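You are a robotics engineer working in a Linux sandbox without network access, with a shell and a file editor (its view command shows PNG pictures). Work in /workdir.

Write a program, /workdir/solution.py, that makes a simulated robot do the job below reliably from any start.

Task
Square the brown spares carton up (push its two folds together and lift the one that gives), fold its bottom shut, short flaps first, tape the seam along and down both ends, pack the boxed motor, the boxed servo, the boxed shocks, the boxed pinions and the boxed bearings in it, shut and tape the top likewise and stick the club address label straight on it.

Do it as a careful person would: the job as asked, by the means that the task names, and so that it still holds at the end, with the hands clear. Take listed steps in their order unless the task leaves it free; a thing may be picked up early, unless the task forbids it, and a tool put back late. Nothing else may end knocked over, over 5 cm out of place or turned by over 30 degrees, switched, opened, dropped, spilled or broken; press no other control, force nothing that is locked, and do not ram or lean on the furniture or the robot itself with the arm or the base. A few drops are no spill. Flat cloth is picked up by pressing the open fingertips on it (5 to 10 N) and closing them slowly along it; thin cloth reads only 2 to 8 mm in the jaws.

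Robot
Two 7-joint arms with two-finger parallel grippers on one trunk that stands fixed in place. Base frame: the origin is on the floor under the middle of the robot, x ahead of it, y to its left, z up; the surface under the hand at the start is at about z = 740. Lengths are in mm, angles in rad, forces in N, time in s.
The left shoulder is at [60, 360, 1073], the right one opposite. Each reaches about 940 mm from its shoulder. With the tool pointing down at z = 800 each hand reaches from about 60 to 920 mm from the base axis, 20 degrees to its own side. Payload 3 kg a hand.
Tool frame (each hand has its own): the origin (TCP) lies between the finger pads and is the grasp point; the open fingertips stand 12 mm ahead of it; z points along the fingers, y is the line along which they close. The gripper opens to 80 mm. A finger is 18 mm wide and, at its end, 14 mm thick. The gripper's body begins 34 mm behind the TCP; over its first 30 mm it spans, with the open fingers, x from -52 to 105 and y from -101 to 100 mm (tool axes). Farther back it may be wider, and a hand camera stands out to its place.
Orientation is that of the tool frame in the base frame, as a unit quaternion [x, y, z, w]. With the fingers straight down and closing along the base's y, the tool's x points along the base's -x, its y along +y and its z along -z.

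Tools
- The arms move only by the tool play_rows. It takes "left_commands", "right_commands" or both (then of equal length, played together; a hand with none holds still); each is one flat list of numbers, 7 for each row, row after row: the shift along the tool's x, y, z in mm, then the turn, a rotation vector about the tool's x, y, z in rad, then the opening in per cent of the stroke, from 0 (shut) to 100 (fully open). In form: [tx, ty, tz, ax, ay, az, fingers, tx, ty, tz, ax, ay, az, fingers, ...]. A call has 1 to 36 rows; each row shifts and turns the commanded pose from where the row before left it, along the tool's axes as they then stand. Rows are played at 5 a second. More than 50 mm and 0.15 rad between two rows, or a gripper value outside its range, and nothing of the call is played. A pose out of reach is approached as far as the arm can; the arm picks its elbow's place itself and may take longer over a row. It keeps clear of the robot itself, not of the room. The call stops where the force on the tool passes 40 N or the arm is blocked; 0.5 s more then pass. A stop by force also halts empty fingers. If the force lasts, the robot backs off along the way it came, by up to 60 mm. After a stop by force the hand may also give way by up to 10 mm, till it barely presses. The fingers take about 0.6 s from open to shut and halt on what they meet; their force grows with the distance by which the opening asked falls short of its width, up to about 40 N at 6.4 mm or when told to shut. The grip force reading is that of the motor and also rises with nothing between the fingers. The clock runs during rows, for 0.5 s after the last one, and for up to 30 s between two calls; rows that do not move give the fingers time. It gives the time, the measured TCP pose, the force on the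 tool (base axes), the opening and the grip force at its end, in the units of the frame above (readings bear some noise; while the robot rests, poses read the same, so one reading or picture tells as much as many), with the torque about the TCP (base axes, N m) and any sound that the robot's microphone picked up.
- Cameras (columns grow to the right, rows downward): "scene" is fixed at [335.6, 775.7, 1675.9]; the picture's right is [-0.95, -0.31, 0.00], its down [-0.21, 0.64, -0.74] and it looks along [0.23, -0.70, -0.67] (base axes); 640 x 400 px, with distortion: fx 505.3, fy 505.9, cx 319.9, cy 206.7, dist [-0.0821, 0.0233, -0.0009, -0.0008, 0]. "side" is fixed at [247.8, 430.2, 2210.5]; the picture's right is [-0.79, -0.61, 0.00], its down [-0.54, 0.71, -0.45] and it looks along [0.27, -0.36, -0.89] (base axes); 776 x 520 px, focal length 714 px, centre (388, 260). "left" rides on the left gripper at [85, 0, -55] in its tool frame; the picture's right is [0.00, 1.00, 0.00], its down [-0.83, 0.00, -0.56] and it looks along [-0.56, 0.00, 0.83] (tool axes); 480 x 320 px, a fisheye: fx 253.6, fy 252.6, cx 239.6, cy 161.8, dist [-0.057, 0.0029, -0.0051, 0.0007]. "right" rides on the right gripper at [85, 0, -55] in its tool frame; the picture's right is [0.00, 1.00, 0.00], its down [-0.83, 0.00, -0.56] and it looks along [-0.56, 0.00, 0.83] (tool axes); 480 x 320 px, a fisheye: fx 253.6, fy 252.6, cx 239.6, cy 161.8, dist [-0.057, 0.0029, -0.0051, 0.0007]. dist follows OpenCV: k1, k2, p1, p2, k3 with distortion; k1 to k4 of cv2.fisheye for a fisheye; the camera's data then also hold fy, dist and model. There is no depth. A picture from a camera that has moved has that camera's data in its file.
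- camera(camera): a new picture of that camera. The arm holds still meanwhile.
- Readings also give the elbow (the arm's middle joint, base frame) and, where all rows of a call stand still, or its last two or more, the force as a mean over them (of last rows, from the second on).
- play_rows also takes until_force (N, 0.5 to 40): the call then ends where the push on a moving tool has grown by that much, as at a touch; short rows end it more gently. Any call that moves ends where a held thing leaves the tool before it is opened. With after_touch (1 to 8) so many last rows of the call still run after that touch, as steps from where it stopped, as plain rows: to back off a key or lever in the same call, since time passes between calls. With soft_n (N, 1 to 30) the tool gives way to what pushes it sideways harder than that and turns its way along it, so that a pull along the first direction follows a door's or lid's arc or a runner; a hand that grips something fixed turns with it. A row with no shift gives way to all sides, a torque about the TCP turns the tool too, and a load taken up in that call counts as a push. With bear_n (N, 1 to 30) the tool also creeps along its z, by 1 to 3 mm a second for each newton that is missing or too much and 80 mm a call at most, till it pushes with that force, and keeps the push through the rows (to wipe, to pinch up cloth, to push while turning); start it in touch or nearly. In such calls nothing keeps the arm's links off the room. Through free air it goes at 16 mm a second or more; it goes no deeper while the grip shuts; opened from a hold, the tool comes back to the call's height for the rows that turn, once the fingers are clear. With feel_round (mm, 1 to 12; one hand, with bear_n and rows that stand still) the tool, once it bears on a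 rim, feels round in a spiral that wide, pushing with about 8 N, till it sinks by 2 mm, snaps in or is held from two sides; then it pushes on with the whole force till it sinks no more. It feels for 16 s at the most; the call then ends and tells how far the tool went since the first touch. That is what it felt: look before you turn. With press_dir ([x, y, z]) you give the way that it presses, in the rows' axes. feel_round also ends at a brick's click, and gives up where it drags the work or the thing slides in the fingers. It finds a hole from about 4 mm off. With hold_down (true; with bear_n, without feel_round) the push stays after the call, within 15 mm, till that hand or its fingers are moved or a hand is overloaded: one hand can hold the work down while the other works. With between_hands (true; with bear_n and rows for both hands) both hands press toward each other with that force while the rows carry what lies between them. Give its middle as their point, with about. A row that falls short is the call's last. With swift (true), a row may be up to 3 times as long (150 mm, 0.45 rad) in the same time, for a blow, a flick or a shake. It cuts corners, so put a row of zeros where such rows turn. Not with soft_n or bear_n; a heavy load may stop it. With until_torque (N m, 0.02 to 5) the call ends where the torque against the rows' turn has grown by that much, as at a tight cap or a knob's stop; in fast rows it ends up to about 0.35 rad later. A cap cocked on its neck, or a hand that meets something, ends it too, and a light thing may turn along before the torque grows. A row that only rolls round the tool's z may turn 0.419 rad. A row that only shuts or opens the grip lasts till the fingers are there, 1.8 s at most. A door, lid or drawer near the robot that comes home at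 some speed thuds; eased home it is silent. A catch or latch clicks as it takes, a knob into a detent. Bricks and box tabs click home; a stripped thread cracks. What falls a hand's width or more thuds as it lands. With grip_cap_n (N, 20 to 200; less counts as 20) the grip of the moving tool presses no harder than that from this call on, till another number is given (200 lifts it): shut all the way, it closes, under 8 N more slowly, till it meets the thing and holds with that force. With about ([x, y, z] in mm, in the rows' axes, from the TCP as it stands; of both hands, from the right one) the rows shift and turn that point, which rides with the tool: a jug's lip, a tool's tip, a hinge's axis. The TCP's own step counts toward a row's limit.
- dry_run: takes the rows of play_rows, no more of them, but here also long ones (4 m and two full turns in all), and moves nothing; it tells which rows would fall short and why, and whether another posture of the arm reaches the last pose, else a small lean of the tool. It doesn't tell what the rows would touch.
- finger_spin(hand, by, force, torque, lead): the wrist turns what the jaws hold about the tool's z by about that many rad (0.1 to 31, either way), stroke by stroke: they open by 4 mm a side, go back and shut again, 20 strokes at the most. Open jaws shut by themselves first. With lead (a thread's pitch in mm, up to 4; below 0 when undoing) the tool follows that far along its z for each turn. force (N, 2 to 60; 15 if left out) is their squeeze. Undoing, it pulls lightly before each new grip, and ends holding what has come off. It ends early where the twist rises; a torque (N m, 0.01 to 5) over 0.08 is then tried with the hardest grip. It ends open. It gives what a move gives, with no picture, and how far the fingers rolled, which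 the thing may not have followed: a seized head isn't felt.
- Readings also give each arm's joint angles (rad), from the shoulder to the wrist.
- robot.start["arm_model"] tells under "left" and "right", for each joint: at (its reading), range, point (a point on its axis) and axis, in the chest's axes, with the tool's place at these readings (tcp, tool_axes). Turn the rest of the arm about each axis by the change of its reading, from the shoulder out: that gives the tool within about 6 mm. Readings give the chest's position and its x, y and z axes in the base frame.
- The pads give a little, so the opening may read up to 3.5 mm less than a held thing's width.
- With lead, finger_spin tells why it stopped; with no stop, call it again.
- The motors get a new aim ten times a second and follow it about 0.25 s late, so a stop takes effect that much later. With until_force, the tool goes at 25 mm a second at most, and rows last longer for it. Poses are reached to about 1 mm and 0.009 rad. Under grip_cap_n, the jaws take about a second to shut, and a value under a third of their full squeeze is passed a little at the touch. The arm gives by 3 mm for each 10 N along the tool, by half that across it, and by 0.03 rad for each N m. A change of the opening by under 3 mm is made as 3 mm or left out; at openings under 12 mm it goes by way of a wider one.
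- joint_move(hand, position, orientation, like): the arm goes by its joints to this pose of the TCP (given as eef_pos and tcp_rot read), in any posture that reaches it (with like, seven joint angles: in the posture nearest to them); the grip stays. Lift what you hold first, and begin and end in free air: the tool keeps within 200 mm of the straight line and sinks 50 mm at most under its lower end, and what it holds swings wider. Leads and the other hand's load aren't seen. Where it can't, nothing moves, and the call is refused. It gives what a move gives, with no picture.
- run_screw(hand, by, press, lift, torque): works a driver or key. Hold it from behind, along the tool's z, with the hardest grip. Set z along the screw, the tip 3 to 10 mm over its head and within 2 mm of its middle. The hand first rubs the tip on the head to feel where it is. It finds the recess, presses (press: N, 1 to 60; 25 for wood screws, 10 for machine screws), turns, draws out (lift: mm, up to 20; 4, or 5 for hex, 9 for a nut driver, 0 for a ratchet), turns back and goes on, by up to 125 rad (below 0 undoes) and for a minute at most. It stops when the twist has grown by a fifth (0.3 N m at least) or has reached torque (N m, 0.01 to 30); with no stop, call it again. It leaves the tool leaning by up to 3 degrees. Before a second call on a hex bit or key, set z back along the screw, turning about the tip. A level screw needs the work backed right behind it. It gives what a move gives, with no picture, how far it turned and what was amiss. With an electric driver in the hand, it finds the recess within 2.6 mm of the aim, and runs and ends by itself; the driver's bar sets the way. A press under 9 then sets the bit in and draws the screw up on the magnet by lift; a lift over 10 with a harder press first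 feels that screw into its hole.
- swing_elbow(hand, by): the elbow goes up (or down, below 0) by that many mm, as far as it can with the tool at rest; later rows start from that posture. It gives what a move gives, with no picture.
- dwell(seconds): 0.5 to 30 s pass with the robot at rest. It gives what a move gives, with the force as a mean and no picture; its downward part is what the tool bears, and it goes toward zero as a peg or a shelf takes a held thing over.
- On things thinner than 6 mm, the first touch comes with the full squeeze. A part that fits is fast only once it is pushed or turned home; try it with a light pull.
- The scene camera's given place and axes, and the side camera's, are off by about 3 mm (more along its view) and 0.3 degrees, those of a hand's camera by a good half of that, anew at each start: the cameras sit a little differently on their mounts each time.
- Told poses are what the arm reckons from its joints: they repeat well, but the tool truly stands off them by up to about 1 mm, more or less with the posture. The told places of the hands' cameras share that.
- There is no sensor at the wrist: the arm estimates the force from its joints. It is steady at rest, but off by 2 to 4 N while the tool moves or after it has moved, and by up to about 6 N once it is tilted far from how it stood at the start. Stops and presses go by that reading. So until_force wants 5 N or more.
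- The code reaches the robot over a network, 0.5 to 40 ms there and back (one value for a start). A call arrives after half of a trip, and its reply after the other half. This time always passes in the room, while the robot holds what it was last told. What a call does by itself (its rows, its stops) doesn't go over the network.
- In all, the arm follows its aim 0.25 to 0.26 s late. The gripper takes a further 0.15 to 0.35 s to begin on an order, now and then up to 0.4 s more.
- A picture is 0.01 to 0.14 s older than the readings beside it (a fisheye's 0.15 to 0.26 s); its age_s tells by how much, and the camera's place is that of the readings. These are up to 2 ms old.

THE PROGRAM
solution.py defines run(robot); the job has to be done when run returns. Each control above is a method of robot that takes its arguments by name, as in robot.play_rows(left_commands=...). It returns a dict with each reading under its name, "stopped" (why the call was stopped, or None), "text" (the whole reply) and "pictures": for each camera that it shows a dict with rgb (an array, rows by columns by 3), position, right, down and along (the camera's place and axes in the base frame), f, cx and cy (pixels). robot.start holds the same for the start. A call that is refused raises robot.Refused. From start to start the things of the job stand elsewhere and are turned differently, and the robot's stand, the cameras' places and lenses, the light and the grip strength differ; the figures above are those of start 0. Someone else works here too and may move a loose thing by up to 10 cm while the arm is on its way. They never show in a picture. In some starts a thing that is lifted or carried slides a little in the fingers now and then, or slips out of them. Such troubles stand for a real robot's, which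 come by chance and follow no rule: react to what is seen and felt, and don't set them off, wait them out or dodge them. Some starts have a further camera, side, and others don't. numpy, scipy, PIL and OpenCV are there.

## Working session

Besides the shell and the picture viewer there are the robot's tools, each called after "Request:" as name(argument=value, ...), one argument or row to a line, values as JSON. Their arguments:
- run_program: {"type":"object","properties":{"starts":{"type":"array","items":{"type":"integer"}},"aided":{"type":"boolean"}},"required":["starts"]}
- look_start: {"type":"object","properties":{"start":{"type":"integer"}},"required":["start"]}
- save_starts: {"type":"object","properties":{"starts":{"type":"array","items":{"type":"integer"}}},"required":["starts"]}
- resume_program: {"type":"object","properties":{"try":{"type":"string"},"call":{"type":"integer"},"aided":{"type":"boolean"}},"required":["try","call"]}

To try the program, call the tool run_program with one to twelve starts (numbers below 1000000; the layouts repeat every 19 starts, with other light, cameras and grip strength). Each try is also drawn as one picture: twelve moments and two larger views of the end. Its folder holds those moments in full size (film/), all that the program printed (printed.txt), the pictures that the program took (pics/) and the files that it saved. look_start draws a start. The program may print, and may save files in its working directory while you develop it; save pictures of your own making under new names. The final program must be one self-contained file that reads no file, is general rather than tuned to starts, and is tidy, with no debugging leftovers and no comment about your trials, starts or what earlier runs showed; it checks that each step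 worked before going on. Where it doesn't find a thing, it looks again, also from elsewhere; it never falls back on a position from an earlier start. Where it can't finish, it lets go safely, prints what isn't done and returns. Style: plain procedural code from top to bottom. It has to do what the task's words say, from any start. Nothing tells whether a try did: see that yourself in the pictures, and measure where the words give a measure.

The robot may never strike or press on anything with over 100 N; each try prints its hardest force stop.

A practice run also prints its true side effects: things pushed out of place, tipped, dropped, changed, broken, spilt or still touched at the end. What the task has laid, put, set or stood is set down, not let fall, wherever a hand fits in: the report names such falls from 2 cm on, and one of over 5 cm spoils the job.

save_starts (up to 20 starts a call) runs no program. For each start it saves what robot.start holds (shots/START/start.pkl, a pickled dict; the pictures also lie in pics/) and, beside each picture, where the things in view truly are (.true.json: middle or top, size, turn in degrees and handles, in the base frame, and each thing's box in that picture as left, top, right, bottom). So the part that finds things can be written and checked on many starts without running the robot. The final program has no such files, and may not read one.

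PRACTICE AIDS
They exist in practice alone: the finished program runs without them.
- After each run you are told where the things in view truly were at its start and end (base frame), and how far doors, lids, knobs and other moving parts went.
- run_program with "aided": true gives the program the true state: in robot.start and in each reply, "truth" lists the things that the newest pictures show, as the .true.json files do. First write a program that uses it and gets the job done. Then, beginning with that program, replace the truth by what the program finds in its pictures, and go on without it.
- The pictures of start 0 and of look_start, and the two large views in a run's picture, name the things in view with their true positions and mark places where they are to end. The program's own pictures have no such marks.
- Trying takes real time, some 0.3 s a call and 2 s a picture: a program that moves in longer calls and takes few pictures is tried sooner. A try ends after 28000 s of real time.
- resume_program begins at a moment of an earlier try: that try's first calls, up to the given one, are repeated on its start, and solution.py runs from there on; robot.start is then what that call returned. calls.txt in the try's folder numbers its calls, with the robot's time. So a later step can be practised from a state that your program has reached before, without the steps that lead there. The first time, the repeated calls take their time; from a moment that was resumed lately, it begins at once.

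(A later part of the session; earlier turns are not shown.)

```bash
cd /workdir && cat plan.py
```

```text
# Looking round, and recovering

def photos(*hands):
    wait(0.5)
    return [develop(S['robot'].camera(camera=hand)['pictures'][hand]) for hand in hands]


def resting(hand):
    return np.array([480, S['work'][1] + SIDE[hand] * 290, 1080])


def rest():
    """Both hands up, open and back on their own sides, with the elbows in an easy posture."""
    lift_hands()
    S['grip'].update(left=80, right=80)
    poses = [(resting(hand), tool(-Z, heading(SIDE[hand] * 135))) for hand in HANDS]
    with suppress(Short):
        travel(*poses)
    for hand, (p, R) in zip(HANDS, poses):
        if abs(S['read'][hand + '_joint angles'][2]) > 0.7 or norm(aim(hand)[0] - p) > 10:
            posture(hand, (p, R), [0, -0.2, 0, 2.3, 0, 0.9, -0.8])


def draw_back():
    """Get the hands clear after a miss, and set down what they still hold."""
    gun, box = has_gun(), S['held'] if S['held'] and holds(*S['held'][:2]) else None
    shut = [hand for hand in HANDS if S['grip'][hand] == 0]
    if shut and not gun and not box:
        jaws(**{hand: 50 for hand in shut})
    with suppress(Short):
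        move(*[shifted(hand, 10 * Z - 20 * aim(hand)[1][:, 2]) for hand in HANDS], speed=60)
    lift_hands()
    if gun:
        move(left=shifted('left', 150 * Y))
        put_gun(*S['gun'])
    if box:
        put(box[0], *box[2])
    S['held'] = None
    rest()


def attempt(act, *arguments):
    """Tell whether something went through without a miss."""
    try:
        act(*arguments)
        return True
    except Missed:
        draw_back()
        return False


def survey(shift=0):
    """Four pictures that cover the table."""
    lift_hands(1080)
    S['grip'].update(left=80, right=80)
    S['views'] = []
    for shots in ((((600, 230, 1280), (600, 80, TABLE), Y), ((600, -380, 1280), (600, -230, TABLE), -Y)),
                  (((480, 330, 1280), (540, 330, TABLE), -X), ((640, -170, 1230), (640, -70, TABLE), -Y))):
        travel(*[camera_pose(np.add(eye, shift * (X + 0.6 * Z)), target, top) for eye, target, top in shots])
        S['views'] += photos(*HANDS)
    return S['views']


def find_on_table(name, find, least, *arguments):
    """Find a thing in the pictures of the table, taking new ones from elsewhere where it does not show well."""
    for shift in (-70, -140, None):
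        centre, yaw, score = find(S['views'], *arguments)
        if score > least:
            return centre, yaw
        if shift:
            survey(shift)
    raise Failed('the %s is not to be seen' % name)


def find_flat(views):
    return fit_carton(views, states(FLAT), (600, -150), 200, np.arange(-180, 180, 3.0))[:3]


def find_carton(candidates, near=None, yaw=None):
    """Look at the carton with both hands' cameras, and keep its pose and which of these states it is in."""
    near, yaw = S['carton'] if near is None else (near, yaw)
    lift_hands()
    S['grip'].update(left=80, right=80)
    for higher, turn in ((0, 12), (50, 45), (-30, 90), (20, 90)):
        eye = np.array([min(near[0], 600), np.clip(near[1], -170, -40), max(1130, near[2] + 330) + higher])
        travel(*[camera_pose(eye + SIDE[hand] * 215 * Y, near - SIDE[hand] * 80 * Y, SIDE[hand] * Y) for hand in HANDS])
        S['close'] = photos(*HANDS)
        top, turned, score, state = fit_carton(S['close'], candidates, near, 110, yaw + np.arange(-turn, turn + 1, 3.0))
        if score > 5:
            sure = norm((top - near)[:2]) < 45 and abs(turned - yaw) < turn
            near, yaw = top, turned
            if sure:
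                S['carton'], S['state'] = (top, turned), state
                rest()
                return top, turned
    raise Failed('the carton does not look as it should')


# Carrying the boxes. To be packed, a box is taken across its length and near its top, as the hand does not fit into the carton.

TO_PACK = (0, 180), 4
TO_PARK = (0, 90, 180, 270), 10, 1.5


def inside(points, centre, yaw, half):
    """Which points lie over a turned rectangle."""
    return (abs(((points - centre) @ rot(Z, yaw))[..., :2]) < half).all(-1)


def clashes(p, R, opening, name, spare=0):
    """How many points of the hand would be in something: a thing of the job, or where no picture shows bare table behind."""
    points = [block((-12, 12), [s * (opening / 2 + d) for s in (-1, 1) for d in (4, 17)], (13, -10)),
              block((-27 - spare, 27 + spare), np.linspace(-106 - spare, 106 + spare, 11), (-30, -70)),
              block((-55 - spare, 68, 109 + spare), (-21 - spare, 21 + spare), (-44,))]
    points = p + np.vstack(points) @ R.T
    solids = S['solids'] + [(top, yaw, np.array(BOXES[other][1:3]) / 2 + 2) for other, (top, yaw) in S['boxes'].items() if other != name]
    known = sum((inside(points, top, yaw, half) & (points[:, 2] < top[2])).sum() for top, yaw, half in solids)
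    return 5 * known + (np.max([sample(view, 'table', points[None])[0] for view in S['views']], axis=0) < 0.5).sum()


def strain(hand, p, R):
    """How far a pose lies outside what the arm does with ease, or under the other arm; 3 and more is out of reach."""
    wrist = (p - 200 * R[:, 2] - [60, SIDE[hand] * 360, 0])[:2]
    camera = np.degrees(np.arctan2(R[1, 0], R[0, 0]) - np.arctan2(wrist[1], wrist[0]))
    crossing = min(SIDE[hand] * (S['work'][1] - p[1]), 720 - p[0])
    failed = sum(other == hand and (np.array(gap(tried, (p, R))) < (12, 0.3)).all() for other, tried in S['tried'])
    return max(0, (340 - norm(wrist)) / 40, (norm(wrist) - 770) / 8, (crossing - 20) / 20) + 3 * (abs(wrap(camera + SIDE[hand] * 45)) < 35) + 2 * failed


def grips(name, top, yaw, turns, deep, right_cost=0):
    """Ways to take a box, so deep under its top, the freest first: cost, hand, pose and opening."""
    found, p = [(99, None, None, None)], top - min(deep, BOXES[name][3] - 18) * Z
    for hand in HANDS:
        for turn in turns:
            opening = min(80, BOXES[name][1 if turn % 180 else 2] + 18)
            for tilt in (0, 14, -14, 28):
                R = tool(-Z * cos(tilt) + heading(yaw + turn) * sin(tilt), heading(yaw + turn))
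                if strain(hand, p, R) < 3:
                    liking = abs(tilt) / 20 + np.hypot(p[0] - 60, p[1] - SIDE[hand] * 360) / 2000 + right_cost * (hand == 'right')
                    found.append((clashes(p, R, opening, name) + strain(hand, p, R) + liking, hand, (p, R), opening))
    return sorted(found, key=lambda grip: grip[0])


def drags(name):
    """Ways to slide a box toward the robot under two shut fingers, the freest first: cost, hand, pose and shift."""
    top, found = S['boxes'][name][0], []
    for shift in [80 * heading(way) for way in range(120, 241, 20)]:
        lane = top + np.linspace(0.7, 1.4, 5)[:, None] * shift + np.linspace(-0.4, 0.4, 5)[:, None, None] * np.cross(Z, shift)
        blocked = (~bare(name, lane * [1, 1, 0] + TABLE * Z)).sum()
        for hand in HANDS:
            for lean in (0, 14, 26, 36):
                for camera in range(0, 360, 15):
                    R = tool(-Z * cos(lean) - unit(shift) * sin(lean), heading(camera))
                    p, _ = at(top, R, [-9 * np.tanh(9 * R[2, 0]), -14 * np.tanh(9 * R[2, 1]), 12])
                    if strain(hand, p, R) < 3:
                        cost = sum(clashes(p + share * shift + 2 * Z, R, 0, name) for share in (0, 0.5, 1))
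                        found.append((cost + blocked + strain(hand, p, R) + lean / 30, hand, (p, R), shift))
    if not found:
        raise Failed('the boxed %s is out of reach' % name)
    return sorted(found, key=lambda way: way[0])


def easiest(*arguments):
    """The cost of the best way to take a box."""
    return grips(*arguments)[0][0]


def holds(hand, name):
    return S['grip'][hand] == 0 and BOXES[name][1] - 6 < width(hand) < BOXES[name][2] + 6


def look_at_box(name, *wishes):
    """Find a box anew from close by, with the hand that is likely to take it. Returns that hand."""
    top, yaw = S['boxes'][name]
    way = grips(name, top, yaw, *wishes)[0]
    _, hand, (p, R), _ = way if way[1] else drags(name)[0]
    S['tried'].append((hand, (p, R)))
    S['grip'][hand] = 80
    travel(**{hand: (p - 235 * R[:, 2], R)})
    go(hand, (p - 170 * R[:, 2], R))
    S['tried'].pop()
    S['views'] += photos(hand)
    seen, turned, score = find_box(S['views'][-1:], name, top, 110)
    if score < 0.6:
        rest()
        survey()
        seen, turned = find_on_table('boxed ' + name, find_box, 0.5, name)
    S['boxes'][name] = seen, turned
    if score < 0.6 or norm(seen - top) > 15:
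        raise Missed('the box has moved')
    return hand


def hover(looked, hand, p, R, opening):
    """Bring a hand over a pose at a box, after the one that has looked at it."""
    if hand != looked:
        rest()
    S['tried'].append((hand, (p, R)))
    S['grip'][hand] = opening
    if gap(aim(hand), (p - 170 * R[:, 2], R))[1] > 0.1 or hand != looked:
        travel(**{hand: (p - 235 * R[:, 2], R)})
    go(hand, [(p - 170 * R[:, 2], R), (p - 60 * R[:, 2], R)], speed=150)


def draw_out(name, looked):
    _, hand, (p, R), shift = drags(name)[0]
    hover(looked, hand, p + 10 * Z, R, 1)
    drag(hand, p, R, shift, 2.5)
    S['boxes'][name] = S['boxes'][name][0] + shift, S['boxes'][name][1]
    lift_hands()
    rest()


def pick(name, looked, *wishes):
    """Lift a box. Returns the hand, its axes in those of the box, and the height of its grasp."""
    top, yaw = S['boxes'][name]
    _, hand, (p, R), opening = grips(name, top, yaw, *wishes)[0]
    hover(looked, hand, p, R, opening)
    if go(hand, (p, R), speed=25, until_force=12):
        raise Missed('something is under the fingers')
    jaws(**{hand: 0})
    S['held'] = hand, name, (p, R)
    if not holds(hand, name):
        raise Missed('the box is not in the fingers')
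    S['tried'].pop()
    go(hand, shifted(hand, 20 * Z), speed=50)
    go(hand, (np.array([*p[:2], 985]), R), speed=150)
    return hand, rot(Z, -yaw) @ R, p[2]


def put(hand, p, R):
    """Lower the held box to this pose and let go."""
    travel(**{hand: (np.array([*p[:2], 985]), R)}, speed=170)
    go(hand, (p + 25 * Z, R), speed=120)
    if not holds(*S['held'][:2]):
        raise Missed('the box has slipped out')
    go(hand, (p, R), speed=25, until_force=8)
    S['held'] = None
    jaws(**{hand: min(80, max(20, width(hand)) + 9)})
    go(hand, (np.array([*p[:2], 985]), R), speed=150)


def in_the_way(points, margin):
    return np.any([inside(points, centre, yaw, np.add(half, margin)) for centre, yaw, half in S['zones']], axis=0)


def open_carton(centre, yaw):
    """The room that the carton takes with its flaps spread."""
    return [(centre * [1, 1, 0] + z * Z, yaw, half) for z, half in ((900, (165, 80)), (875, (110, 148)))]


def bare(name, grid):
    """Where on a grid the table is free for this box."""
    free = np.max([sample(view, 'table', grid) for view in S['views']], axis=0) > 0.5
    for other, (centre, yaw) in S['boxes'].items():
        spot = inside(grid, centre, yaw, np.array(BOXES[other][1:3]) / 2 + 8)
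        free = free | spot if other == name else free & ~spot
    return free


def parking(name, hand, held, height):
    """The nearest bare spot out of the way where the box can be set down and later taken up again, and its yaw there."""
    top = S['boxes'][name][0]
    grid = plane(np.array([550, S['work'][1] + 100, TABLE]), 550, 10.0)
    room = 10 * cv2.distanceTransform(np.uint8(bare(name, grid)), cv2.DIST_L2, 5)
    spots = grid[(room > 48) & ~in_the_way(grid, 45) & (SIDE[hand] * (grid[..., 1] - S['work'][1]) > -100)] * [1, 1, 0] + top * Z
    ways = []
    for spot in spots[np.argsort(norm(spots - top, axis=1))][::3]:
        for yaw in range(0, 360, 45):
            p, R = np.array([*spot[:2], height]), rot(Z, yaw) @ held
            cost = strain(hand, p, R) + clashes(p, R, 80, name) + clashes(p, R, 80, name, 14)
            if strain(hand, p, R) < 1 and (not ways or cost < ways[0][0]):
                ways = sorted(ways + [(cost + easiest(name, spot, yaw, *TO_PACK), spot, yaw)], key=lambda way: way[0])
        if ways and ways[0][0] < 0.65:
            break
    if not ways:
        raise Failed('there is no room to set the boxed %s aside' % name)
    return ways[0][1:]


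def park(name):
    """Set a box aside, or first draw it out of a place that is too tight for a grip."""
    S['solids'] = S['fixtures']
    looked = look_at_box(name, *TO_PARK)
    cost = easiest(name, *S['boxes'][name], *TO_PARK)
    if cost > 4 and drags(name)[0][0] < cost:
        return draw_out(name, looked)
    hand, held, height = pick(name, looked, *TO_PARK)
    S['solids'] = S['fixtures'] + open_carton(S['work'], 0)
    spot, yaw = parking(name, hand, held, height)
    put(hand, np.array([*spot[:2], height]), rot(Z, yaw) @ held)
    S['boxes'][name] = spot, yaw
    S['parked'].append(name)
    if hand == 'right':
        rest()


def pack_box(name, across, level, deep):
    """Put a box in the carton, or first set it where the hand has room to take it as it has to."""
    top, yaw = S['carton']
    S['solids'] = S['fixtures']
    looked = look_at_box(name, TO_PACK[0], deep)
    if easiest(name, *S['boxes'][name], TO_PACK[0], deep) > 5 + 10 * max(0, S['parked'].count(name) - 1):
        rest()
        return park(name)
    hand, held, height = pick(name, looked, TO_PACK[0], deep)
    R = tool(-Z, heading(yaw + SIDE[hand] * 90)) @ tool(-Z, held[:, 0]).T @ held
    p = top + across * heading(yaw + 90)
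    p[2] = max(809 + 22 * R[2, 0], level + height - TABLE + 2)
    put(hand, p, R)
    del S['boxes'][name]


# The steps of the job

def lay_out():
    """Find everything, and choose the work place: to the left of the tape gun and in good reach of both hands."""
    survey()
    S['boxes'] = {name: find_on_table('boxed ' + name, find_box, 0.5, name) for name in BOXES}
    S['gun'] = gun, turn = find_on_table('tape gun', find_gun, 0.5)
    S['label'] = label, along = find_on_table('label', find_label, 0.5)
    S['carton'] = centre, yaw = find_on_table('carton', find_flat, 3)
    S['goal'] = goal = np.array([min(540, gun[0] - 125), gun[1] + 255, FLAT])
    S['work'] = work = np.array([558, np.clip(goal[1] + 70, -170, -70), 0])
    S['fixtures'] = [(label + 26 * heading(along) + 4 * Z, along, (64, 63)), (label + 4 * Z, along, (61, 42)), (gun + 26 * Z, turn, (158, 68))]
    S['zones'] = [(centre + (goal - centre) * share, yaw, (172, 123)) for share in np.linspace(0, 1, 6)]
    S['zones'] += [(goal, yaw + wrap(-90 - yaw) * share, (172, 123)) for share in np.linspace(0, 1, 10)]
    S['zones'] += [(goal + 70 * Y, 0, (115, 240)), (goal + 70 * Y, 0, (30, 290)), (work, 0, (110, 230)), (gun - 40 * X, turn, (160, 60))]
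    rest()


def make_room():
    """Set aside the boxes that lie where the carton or the hands will be, or that could not be taken from beside the open carton."""
    for _ in range(20):
        S['solids'] = S['fixtures'] + open_carton(S['work'], 0)
        names = [name for name, (top, yaw) in S['boxes'].items()
                 if in_the_way(top, 36) or (name not in S['parked'] and easiest(name, top, yaw, *TO_PACK) > 0.65)]
        if not names:
            return
        S['solids'] = S['fixtures']
        attempt(park, min(names, key=lambda name: easiest(name, *S['boxes'][name], *TO_PARK)))
    raise Failed('the boxes could not be cleared from the work place')


def lay_across():
    """Slide the flat carton until its folds lie to the left and to the right of the work place."""
    goal = S['goal']
    for _ in range(7):
        centre, yaw = find_carton(states(FLAT))
        turn = np.clip(wrap(-90 - yaw), -60, 60)
        if abs(turn) < 4 and norm(goal - centre) < 12:
            return
        if attempt(slide_flat, centre, turn, goal):
            S['carton'] = goal, yaw + turn
    raise Failed('the flat carton does not slide into place')


def square():
    for _ in range(3):
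        lay_across()
        centre, yaw = S['carton']
        if attempt(square_up, centre, heading(yaw)):
            S['carton'] = centre - 70 * heading(yaw) + (TUBE - FLAT) * Z, yaw
        find_carton(states(FLAT) + states(TUBE))
        if S['state'][0] == TUBE:
            return
    raise Failed('the carton does not stay square')


def stand_up():
    """Stand the tube on its top flaps, with the seam pointing ahead."""
    work = S['work']
    for _ in range(7):
        top, yaw = S['carton']
        if S['state'][0] == TUBE:
            if attempt(roll_over, top - 74 * Z, -heading(yaw), 104, work + 861.5 * Z, (-30, 60), (25, 0), (30, 60, 50, 15)):
                S['carton'] = work + ON_FLAPS * Z, yaw
        elif abs(yaw) < 6 and norm((top - work)[:2]) < 35:
            return
        elif attempt(turn_carton, top, -heading(yaw), work + ON_FLAPS * Z):
            S['carton'] = work + ON_FLAPS * Z, 0
        find_carton(states(TUBE) + states(ON_FLAPS, skews=(-6, 0, 6)))
    raise Failed('the carton does not stand bottom up')


def open_wide():
    """Bend the flaps out of the hands' way: the long ones, and for packing the short ones too."""
    for _ in range(6):
        (top, yaw), (rim, long, short, skew) = S['carton'], S['state']
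        if long > (-60 if rim == UPRIGHT else -25):
            attempt(spread, top, heading(yaw + 90), 72, 80, *((125, 8) if rim == UPRIGHT else (95, 0.5)))
        elif rim == UPRIGHT and short > -30:
            attempt(spread_short, top, heading(yaw))
        else:
            return
        find_carton(states(rim, (-74, -46, -15), {-45, short}, (skew,)))
    raise Failed('the flaps do not stay open')


def fold():
    """Fold the short flaps, and once they stay down, the long ones."""
    tucked = False
    for _ in range(7):
        (top, yaw), (rim, long, short, skew) = S['carton'], S['state']
        if tucked and long > 20:
            return
        if tucked and short == TUCKED:
            attempt(fold_long, top, heading(yaw + 90), rim == UPRIGHT)
            find_carton(states(rim, (-74, -46, -15, 15, 46), (TUCKED,)))
        else:
            tucked = attempt(fold_short, top, heading(yaw))
            find_carton(states(rim, (long,), (-45, 0, 45, TUCKED), {skew, 0}))
    raise Failed('the flaps do not stay folded')


def use_gun():
    centre, turn = S['gun']
    for offset in ([-40, -18, 230], [-90, 40, 300]):
        travel(right=(centre + offset, DOWN))
        seen, turned, score = find_gun(photos('right'), centre, 130)
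        if score > 0.5:
            break
    else:
        raise Failed('the tape gun is not to be seen')
    take_gun(seen, turned)
    S['gun'] = seen, turned
    tape(S['carton'][0], heading(S['carton'][1]))
    put_gun(*S['gun'])


def seal():
    for _ in range(4):
        whole = attempt(use_gun)
        top, yaw = find_carton(states(S['state'][0], (TAPED, 46), (TUCKED,)))
        if whole and min(share(view, 'tape', top + 3 * Z, yaw, 190, 30) for view in S['close']) > 0.6:
            return
    raise Failed('the tape does not hold')


def turn_over():
    work = S['work']
    for _ in range(3):
        top, yaw = S['carton']
        if attempt(roll_over, top - 67 * Z, heading(yaw + 90), 74, work + 809.5 * Z, (-180, 0), (-18, 0, 25), (35, 85, 85, 25)):
            S['carton'] = work + UPRIGHT * Z, yaw
        find_carton(states(ON_FLAPS, (TAPED,), (TUCKED,)) + states(UPRIGHT))
        if S['state'][0] == UPRIGHT:
            return
    raise Failed('the carton does not stand top up')


def pack():
    """Two piles in the middle of the carton, clear of where the short flaps swing in."""
    S['fixtures'] = S['fixtures'] + open_carton(*S['carton'])
    for name, *place in (('motor', -38, 744, 2), ('servo', 16, 744, -1), ('shocks', 16, 770, 4), ('pinions', -38, 786, 4), ('bearings', 16, 794, 4)):
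        for _ in range(8):
            attempt(pack_box, name, *place)
            find_carton(states(UPRIGHT, (-72,), (-42,)))
            if name not in S['boxes']:
                break
        else:
            raise Failed('the boxed %s is not packed' % name)


def fetch_label():
    middle, yaw = S['label']
    for depth, up in ((-60, 130), (-30, 170)):
        travel(left=by_label(middle, heading(yaw), depth, up))
        seen, turned, score = find_label(photos('left'), middle, 100)
        if score > 0.45:
            break
    else:
        raise Failed('the label is not on its feeder')
    S['label'] = seen, turned
    peel_label(seen, heading(turned))
    if share(photos('left')[0], 'paper', seen, turned, 90, 56) > 0.6:
        raise Missed('the label is still on its feeder')


def label():
    if not any(attempt(fetch_label) for _ in range(3)):
        raise Failed('the label does not come off its feeder')
    stick_label(*S['carton'])
    top, yaw = find_carton(states(UPRIGHT, (TAPED,), (TUCKED,)))
    if max(share(view, 'paper', top + LABEL_ASIDE * heading(yaw + 90), yaw, 100, 64) for view in S['close']) < 0.7:
        raise Failed('the label is not to be seen on the carton')


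STEPS = [('find the things', lay_out), ('make room', make_room), ('square the carton up', square), ('stand it bottom up', stand_up),
         ('open the bottom flaps', open_wide), ('fold the bottom', fold), ('tape the bottom', seal), ('turn the carton over', turn_over),
         ('open the top flaps', open_wide), ('pack the boxes', pack), ('fold the top', fold), ('tape the top', seal), ('stick the label on', label)]


def run(robot):
    begin(robot)
    S.update(work=np.array([558, -100, 0]), held=None, parked=[], tried=[])
    for k, (_, step) in enumerate(STEPS):
        try:
            step()
        except (Failed, Missed, robot.Refused) as trouble:
            print('Stopped: %s. Not done: %s.' % (trouble, ', '.join(name for name, _ in STEPS[k:])))
            for _ in range(3):
                try:
                    return draw_back()
                except (Missed, robot.Refused):
                    continue
            return
```

```bash
cd /workdir && cat steps.py
```

```text
# Working the carton

def pusher(hinge, out, lean, reach, up):
    """Fingertips `reach` outside a hinge and `up` above it, the hand leaning outward."""
    R = tool(-Z * cos(lean) - out * sin(lean), out)
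    return at(hinge + reach * out + up * Z, R, [0, 0, 12])


def on_flap(hinge, out, lean, angle, radius, face=1):
    """Fingertips on a flap that is folded inward by `angle`; face 1 is its outside, -1 its inside."""
    if face > 0 and angle + lean < 0:
        # The flap leans out farther than the fingers do, so its edge rests against their sides.
        past = FLAP - radius
        return pusher(hinge, out, lean, -FLAP * sin(angle) - past * sin(lean) + 11 * cos(lean),
                      FLAP * cos(angle) - past * cos(lean) - 11 * sin(lean))
    off = face * (2 + 9 * abs(cos(angle + lean)))
    return pusher(hinge, out, lean, -radius * sin(angle) + off * cos(angle), radius * cos(angle) + off * sin(angle))


def both(make, outs, rows, **options):
    return move(*[[make(out, *row) for row in rows] for out in outs], **options)


def around(top, left, right):
    """Both hands high on their own sides of the carton, at these headings from it."""
    travel(pusher(top, heading(left), 12, 230, 190), pusher(top, heading(right), 12, 230, 190))


def by_the_ends(top, swing):
    """Both hands high beside the carton's ends. With its elbow swung out, the right arm passes the left hand."""
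    around(top, 135, -45)
    posture('right', aim('right'), [0.2 - swing / 2, 0.55, swing - 0.1, 1.3, 0.2 - swing / 2, 1.5, -2.2])


def squeeze(left, right, across, speed):
    """Close both hands on the carton along a line, and make sure that they feel it between them."""
    before = (force('left') - force('right')) @ across
    move(left, right, speed=speed)
    if (force('left') - force('right')) @ across - before < 8:
        raise Missed('the carton is not between the hands')


def drag(hand, p, R, shift, press):
    """Set shut fingers on a thing, press and slide it along the table."""
    if not go(hand, [(p + 10 * Z, R), (p - 8 * Z, R)], speed=25, until_force=6) or aim(hand)[0][2] > p[2] + 6:
        raise Missed('the fingers have not met what they are to slide')
    go(hand, [shifted(hand, -press * Z), shifted(hand, shift - press * Z)], speed=40)
    go(hand, shifted(hand, 20 * Z), speed=50)


def slide_flat(centre, turn, goal):
    """Press on the flat carton with both hands, slide it to the goal and turn it there."""
    poses = lambda shift, share, up: [pusher(centre + (goal - centre) * shift, heading(SIDE[hand] * 90 + turn * (share - 0.5)), 12, 75, up)
                                      for hand in HANDS]
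    S['grip'].update(left=20, right=20)
    travel(*poses(0, 0, 200))
    move(*poses(0, 0, 20), speed=150)
    move(*poses(0, 0, -3), speed=30)
    move(*zip(*[poses(1, share, -3) for share in np.linspace(0, 1, 9)]), speed=70, spin=0.4)
    move(*poses(1, 1, 15), speed=40)


def square_up(centre, u):
    """Push the folds together and lift the one toward u, which gives; bend the tube past square, since it springs back."""
    base = (centre - 70 * u) * [1, 1, 0] + TABLE * Z
    corner = [-9, 0, 12]

    def stay(t):
        lean = np.interp(t, [40, 75], [2, 24])
        inward = np.interp(t, [0, 15, 35, 70, 82, 90, 100], [6, 6, 1, -3, -3, -18, -45])
        return at(base + (inward - 100) * u + (1.5 + 16 * sin(lean)) * Z, tool(-Z * cos(lean) + u * sin(lean), -u), corner)

    def give(t, up=0):
        inward = np.interp(t, [0, 15, 35, 80], [6, 6, 2, 0])
        sink = np.interp(t, [0, 30, 70, 81, 98, 112, 130], [-0.5, 0, 3, 11, 11, 5, 3])
        fold = base + 100 * u + 4.5 * Z + (140 - sink) * (cos(t) * u + sin(t) * Z)
        return at(fold - inward * u + up * Z, tool(-Z * cos(10) - u * sin(10), u), corner)

    beside = lambda up: [(p + side * 13 * u + up * Z, R) for side, (p, R) in ((-1, stay(2)), (1, give(2)))]
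    S['grip'].update(left=48, right=48)
    around(base + 100 * Z, 90, -90)
    move(*beside(90))
    move(*beside(0), speed=100)
    squeeze(stay(2), give(2), -u, 15)
    for angles, speed in ((range(2, 21, 2), 20), (range(20, 101, 2), 45)):
        move([stay(t) for t in angles], [give(t) for t in angles], speed=speed)
    move(left=[shifted('left', 60 * Z - 20 * u), shifted('left', 120 * Z - 120 * u)], speed=120)
    move(right=[give(t) for t in range(100, 133, 2)], speed=60)
    wait(20)
    move(right=[give(t) for t in range(132, 119, -2)], speed=60)
    move(right=[give(t, 0.3 * (120 - t)) for t in range(120, 89, -2)], speed=40)
    move(right=shifted('right', 40 * Z), speed=60)


def roll_over(middle, across, half, end, rolls, tilts, lifts):
    """Squeeze the carton between both hands, `across` leading to the left one, lift it and roll it about that line."""
    def poses(share, inward, up):
        x = rot(across, np.interp(share, [0, 1], rolls)) @ Z
        tilt = np.interp(share, np.linspace(0, 1, len(tilts)), tilts)
        centre = middle + (end - middle) * share + up * Z + 12 * sin(tilt) * x
        reach = half - inward + 12 * cos(tilt) + 9 * abs(sin(tilt))
        return [(centre + SIDE[hand] * reach * across, tool(-SIDE[hand] * across * cos(tilt) - x * sin(tilt), x)) for hand in HANDS]

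    S['grip'].update(left=50, right=50)
    travel(*poses(0, -55, 190))
    move(*poses(0, -31, 0), speed=130)
    squeeze(*poses(0, 5, 0), across, 30)
    move(*poses(0, 5, lifts[0]), speed=50)
    move(*zip(*[poses(share, 5, np.interp(share, [0, 0.3, 0.6, 1], lifts)) for share in np.linspace(0, 1, 19)]), speed=80, spin=0.5)
    move(*poses(1, 5, 0), speed=25)
    move(*poses(1, -20, 0), speed=50)
    move(*poses(1, -65, 90))


def turn_carton(top, a, end):
    """Pinch the far long flap and draw the standing carton round till its seam points ahead."""
    by = np.degrees(np.arctan2(a[1], -a[0]))

    def grip(share, up):
        along = rot(Z, by * share) @ a
        return top + (end - top) * share + 72 * np.cross(along, Z) + (54 + up) * Z, tool(-Z, along)

    S['grip'].update(left=40)
    travel(left=grip(0, 60))
    move(left=grip(0, 0), speed=100)
    jaws(left=0)
    if width('left') < 1:
        raise Missed('no flap is in the fingers')
    move(left=[grip(share, 1) for share in np.linspace(0, 1, 13)], speed=80, spin=0.5)
    jaws(left=40)
    move(left=grip(1, 60))


def spread(rim, out, half, opening, most, seconds):
    """Bend two opposite flaps outward, the left hand's one toward `out`."""
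    outs, inner = (out, -out), 28 if half < 80 else 16
    free = lambda o, reach, up: pusher(rim + half * o, o, inner if reach < 0 else 15, reach, up)
    flap = lambda o, angle: on_flap(rim + half * o, o, np.interp(angle, [-70, -15], [10, inner]), angle, 55, -1)
    S['grip'].update(left=opening, right=opening)
    travel(*[free(o, -25, 100) for o in outs])
    both(free, outs, [(-25, 50)], speed=80)
    both(flap, outs, [(t,) for t in range(-15, -most - 1, -10)], speed=60)
    wait(seconds)
    both(flap, outs, [(t,) for t in range(10 - most, -24, 10)], speed=80)
    both(free, outs, [(5, 110)], speed=120)


def spread_short(top, a):
    by_the_ends(top, 0.8)
    spread(top - 4 * Z, -a, 102, 60, 85, 8)
    lift_hands()
    by_the_ends(top, 0)


def fold_short(top, a):
    """Fold both short flaps well past level, since they spring back."""
    outs = (-a, a)
    free = lambda o, reach, up: pusher(top + 102 * o - 4 * Z, o, 3 if reach else 18, reach, up)
    flap = lambda o, angle: on_flap(top + 102 * o - 4 * Z, o, np.interp(angle, [-70, 0, 70, 100, 150], [3, 8, 22, 22, 17]), angle,
                                    np.interp(angle, [0, 70, 130], [52, 42, 36]))
    S['grip'].update(left=60, right=60)
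    by_the_ends(top, 0.8)
    travel(*[free(o, 86, 95) for o in outs])
    both(free, outs, [(86, 6)], speed=100)
    both(flap, outs, [(t,) for t in range(-70, 91, 10)], speed=60)
    both(flap, outs, [(t,) for t in range(90, 151, 10)], speed=40)
    wait(12)
    both(flap, outs, [(t,) for t in range(150, 49, -10)], speed=50)
    both(free, outs, [(0, 110)], speed=120)
    by_the_ends(top, 0)


def fold_long(top, b, loaded):
    """Flaps that are spread wide are scooped up from below; that would lift the empty carton, whose flaps get a level push."""
    outs, lean = (b, -b), 30 if loaded else 12
    free = lambda o, reach, up: pusher(top + 72 * o, o, lean, reach, up)
    flap = lambda o, angle: on_flap(top + 72 * o, o, np.interp(angle, [0, 60], [lean, 35]), angle, 43)
    S['grip'].update(left=80, right=80)
    travel(*[free(o, 100 if loaded else 78, 110) for o in outs])
    if loaded:
        both(free, outs, [(95, -25)], speed=100)
        both(flap, outs, [(t,) for t in range(-88, 0, 8)], speed=60)
    else:
        both(free, outs, [(78, 32)], speed=100)
        both(free, outs, [(30, 38)], speed=60)
    both(flap, outs, [(t,) for t in range(0, 93, 4)], speed=50)
    wait(10)
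    both(flap, outs, [(t,) for t in range(90, 19, -10)], speed=60)
    both(free, outs, [(20, 110)], speed=120)


# Taping. The gun's x runs from its handle to its nose, and its z is up as it lies on the table.

GUN_GRIP = np.array([-35.0, -18.0, 2.0]), tool([-sin(15), 0, -cos(15)], -X)
ROLLER = np.array([141.5, -51.0, 0.0])


def gun_pose(point, a, lean):
    """The hand's pose that has the roller's middle at a point and the handle leaning back against a."""
    gx, gy = a * sin(lean) - Z * cos(lean), a * cos(lean) + Z * sin(lean)
    G = np.column_stack([gx, gy, np.cross(gx, gy)])
    return point + G @ (GUN_GRIP[0] - ROLLER), G @ GUN_GRIP[1]


def gun_raised(centre, yaw, share):
    """The hand's pose with the gun turned that share of the way to upright, its nose drawn back along the table."""
    nose, flat = np.array([141.5, -51.0, -27.0]), rot(Z, yaw)
    upright = gun_pose(Z, X, 0)[1] @ GUN_GRIP[1].T
    G = between((Z, flat), (Z, upright), share)[1]
    spot = np.array([*centre[:2], 767.0]) + flat @ (nose + 3 * X) + [-330 * share, 80 * share, 12 * np.hypot(*G[2, :2]) + min(30 * share, 1.5)]
    return spot + G @ (GUN_GRIP[0] - nose), G @ GUN_GRIP[1]


def gun_carried(centre):
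    return gun_pose(np.array([centre[0] - 90, centre[1] + 70, 900]), X, 0)


def has_gun():
    return S['grip']['right'] == 0 and 17 < width('right') < 30


def take_gun(centre, yaw):
    """Grip the handle hard against the roll, and stand the gun on its nose so that its weight cannot twist it in the jaws."""
    p, R = gun_raised(centre, yaw, 0)
    behind = p - 13 * heading(yaw)
    S['grip'].update(right=44)
    travel(right=(behind + 200 * Z, R))
    move(right=(behind + 45 * Z, R), speed=150)
    if move(right=(behind, R), speed=25, until_force=12):
        raise Missed('something is under the fingers')
    move(right=(p, R), speed=40)
    jaws(right=0)
    if not has_gun():
        raise Missed('the tape gun is not in the fingers')
    move(right=[gun_raised(centre, yaw, share) for share in np.linspace(0, 0.6, 13)], speed=100, spin=0.4)
    move(right=gun_carried(centre), speed=150)


def put_gun(centre, yaw):
    travel(right=gun_carried(centre))
    move(right=gun_raised(centre, yaw, 0.6), speed=120)
    move(right=[gun_raised(centre, yaw, share) for share in np.linspace(0.6, 0, 13)], speed=100, spin=0.4)
    jaws(right=44)
    move(right=shifted('right', -8 * heading(yaw)), speed=60)
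    move(right=shifted('right', 200 * Z))


def until_rip(roller, steps):
    """Step the roller on until tape is heard to come off the roll, and tell at which step that was."""
    for step in steps:
        S['heard'] = []
        move(right=roller(*step), speed=40)
        if 'rip' in S['heard']:
            return step
    raise Missed('the tape does not take on an end wall')


def along_wall(wall, start, way, press):
    """Press the roller on an end wall until the tape takes, and roll on until two more lengths of it have come off."""
    _, press = until_rip(wall, [(start + 3 * (-1) ** k, press + 1.5 * k) for k in range(9)])
    depth = start
    for _ in range(2):
        depth, _ = until_rip(wall, [(d, press + 1.2 + abs(d - start) / 25) for d in depth + way * np.arange(4, 36, 4)])
    return depth, press


def hold_shut(top, a):
    """Press both long flaps down at the near end; the fingers close as they sink, so as not to jam on steep flaps."""
    across = lambda up: pusher(top - 78 * a, -a, 20, 0, up)
    S['grip'].update(left=80)
    travel(left=across(100))
    free = force('left')[2]
    for opening, up in ((80, 46), (64, 35), (52, 21), (52, -3)):
        S['grip'].update(left=opening)
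        move(left=across(up), speed=50)
    if force('left')[2] - free < 5:
        raise Missed('the flaps are not under the hand')


def tape(top, a):
    """Roll the tape up the far wall, along the seam and down the near wall, while the left hand holds the flaps down."""
    b, face = np.cross(Z, a), top + 2 * Z
    roller = lambda along, up, lean: gun_pose(face + along * a + up * Z, a, lean)
    far = lambda depth, press: roller(116 - press, -depth, -42)
    near = lambda depth, press: roller(press - 116, -depth, 75)
    beside = lambda reach, up: pusher(top + 58 * b, b, 40, reach, up)
    hold_shut(top, a)
    travel(right=roller(130, 70, -15))
    move(right=[roller(128, 0, -35), far(47, -9)], speed=80)
    _, press = along_wall(far, 46, -1, -1.5)
    move(right=far(6, press + 2.5), speed=20)
    S['heard'] = []
    move(right=[roller(104 + 14 * cos(t), 14 * sin(t), t * 0.52 - 42) for t in range(0, 91, 15)] + [roller(92, 16, 5)], speed=60)
    free, up = force('right')[2], 14.0
    for _ in range(8):
        move(right=roller(90, up, 5), speed=20)
        push = force('right')[2] - free
        up -= np.clip((9 - push) / 2.4, -3, 2.5)
        if push > 5:
            break
    move(right=roller(25, up, 5), speed=40)
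    move(left=shifted('left', 25 * Z), speed=60)
    move(left=shifted('left', 50 * Z + 120 * b - 20 * a))
    S['grip'].update(left=60)
    travel(left=beside(30, 60))
    move(left=[beside(0, 25), beside(0, -1)], speed=40)
    move(right=roller(-98, up, 5), speed=40)
    if 'snap' in S['heard']:
        raise Missed('the tape has torn')
    radius = up + 3.5
    move(right=[roller(-104 - radius * sin(t), radius * cos(t), 5 + t * 0.77) for t in range(0, 91, 15)], speed=80)
    depth, press = along_wall(near, 7, 1, 17 - radius)
    move(right=near(depth, press - 7), speed=40)
    move(right=[roller(-105 - radius, -60, 50), roller(-102 - radius, -60, 45)], speed=60)
    move(right=[roller(-102 - radius, -60, 35), roller(-102 - radius, -44, 38)], speed=25)
    move(right=[roller(-145, -40, 38), roller(-145, 70, 20)], speed=120)
    move(left=shifted('left', 25 * Z), speed=60)
    move(left=shifted('left', 60 * Z + 100 * b))


# Labelling. As on the carton's instruction sheet, the label lies lengthwise and to one side of the seam.

LABEL_ASIDE = 28


def by_label(middle, along, depth, up):
    """The fingertips so far in from the label's free end, the hand sloping down toward it."""
    return at(middle + (depth - 57) * along + up * Z, tool(along * cos(45) - Z * sin(45), np.cross(Z, along)), [0, 0, 12])


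def peel_label(middle, along):
    """Pinch the end of the label that stands out over its feeder and peel it off."""
    tips = lambda depth, up: by_label(middle, along, depth, up)
    S['grip'].update(left=40)
    travel(left=tips(-40, 150))
    move(left=[tips(-25, 0), tips(19, 0)], speed=80)
    S['grip'].update(left=16)
    move(left=tips(19, 9), speed=8)
    jaws(left=0)
    move(left=[tips(19, 18), tips(15, 40), tips(10, 80)], speed=30)
    move(left=tips(-20, 180), speed=80)


def stick_label(top, yaw):
    """Set the label's far edge down, lower it flat, hold it with the other hand while letting go, and dab it down."""
    a, b = heading(yaw), heading(yaw + 90)
    spot = top + LABEL_ASIDE * b + 2.5 * Z
    R = tool(a * cos(45) - Z * sin(45), b)
    held = lambda angle, up: at(spot + 57 * a + 94 * (Z * sin(angle) - a * cos(angle)) + up * Z, R, [0, 0, 12])
    press = lambda along, up: pusher(spot + along * a, a, 28, 0, up + 4)
    S['grip'].update(right=40)
    travel(left=held(56, 60), speed=120)
    move(left=[held(angle, 0) for angle in np.linspace(56, 9, 13)], speed=30)
    travel(right=pusher(spot + 120 * a - 120 * b, heading(yaw - 45), 15, 0, 120))
    travel(right=press(44, 40))
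    move(right=press(44, -3), speed=30)
    S['grip'].update(left=14)
    move(left=shifted('left', 5 * Z + 4 * a), speed=10)
    jaws(left=14)
    move(left=shifted('left', 5 * Z - 40 * a), speed=20)
    move(left=shifted('left', 60 * Z - 80 * a), speed=80)
    for along in (22, 0, -22, -44):
        move(right=[shifted('right', 12 * Z), press(along, 9)], speed=80)
        move(right=press(along, -4), speed=30)
    move(right=press(-44, 60), speed=60)
```

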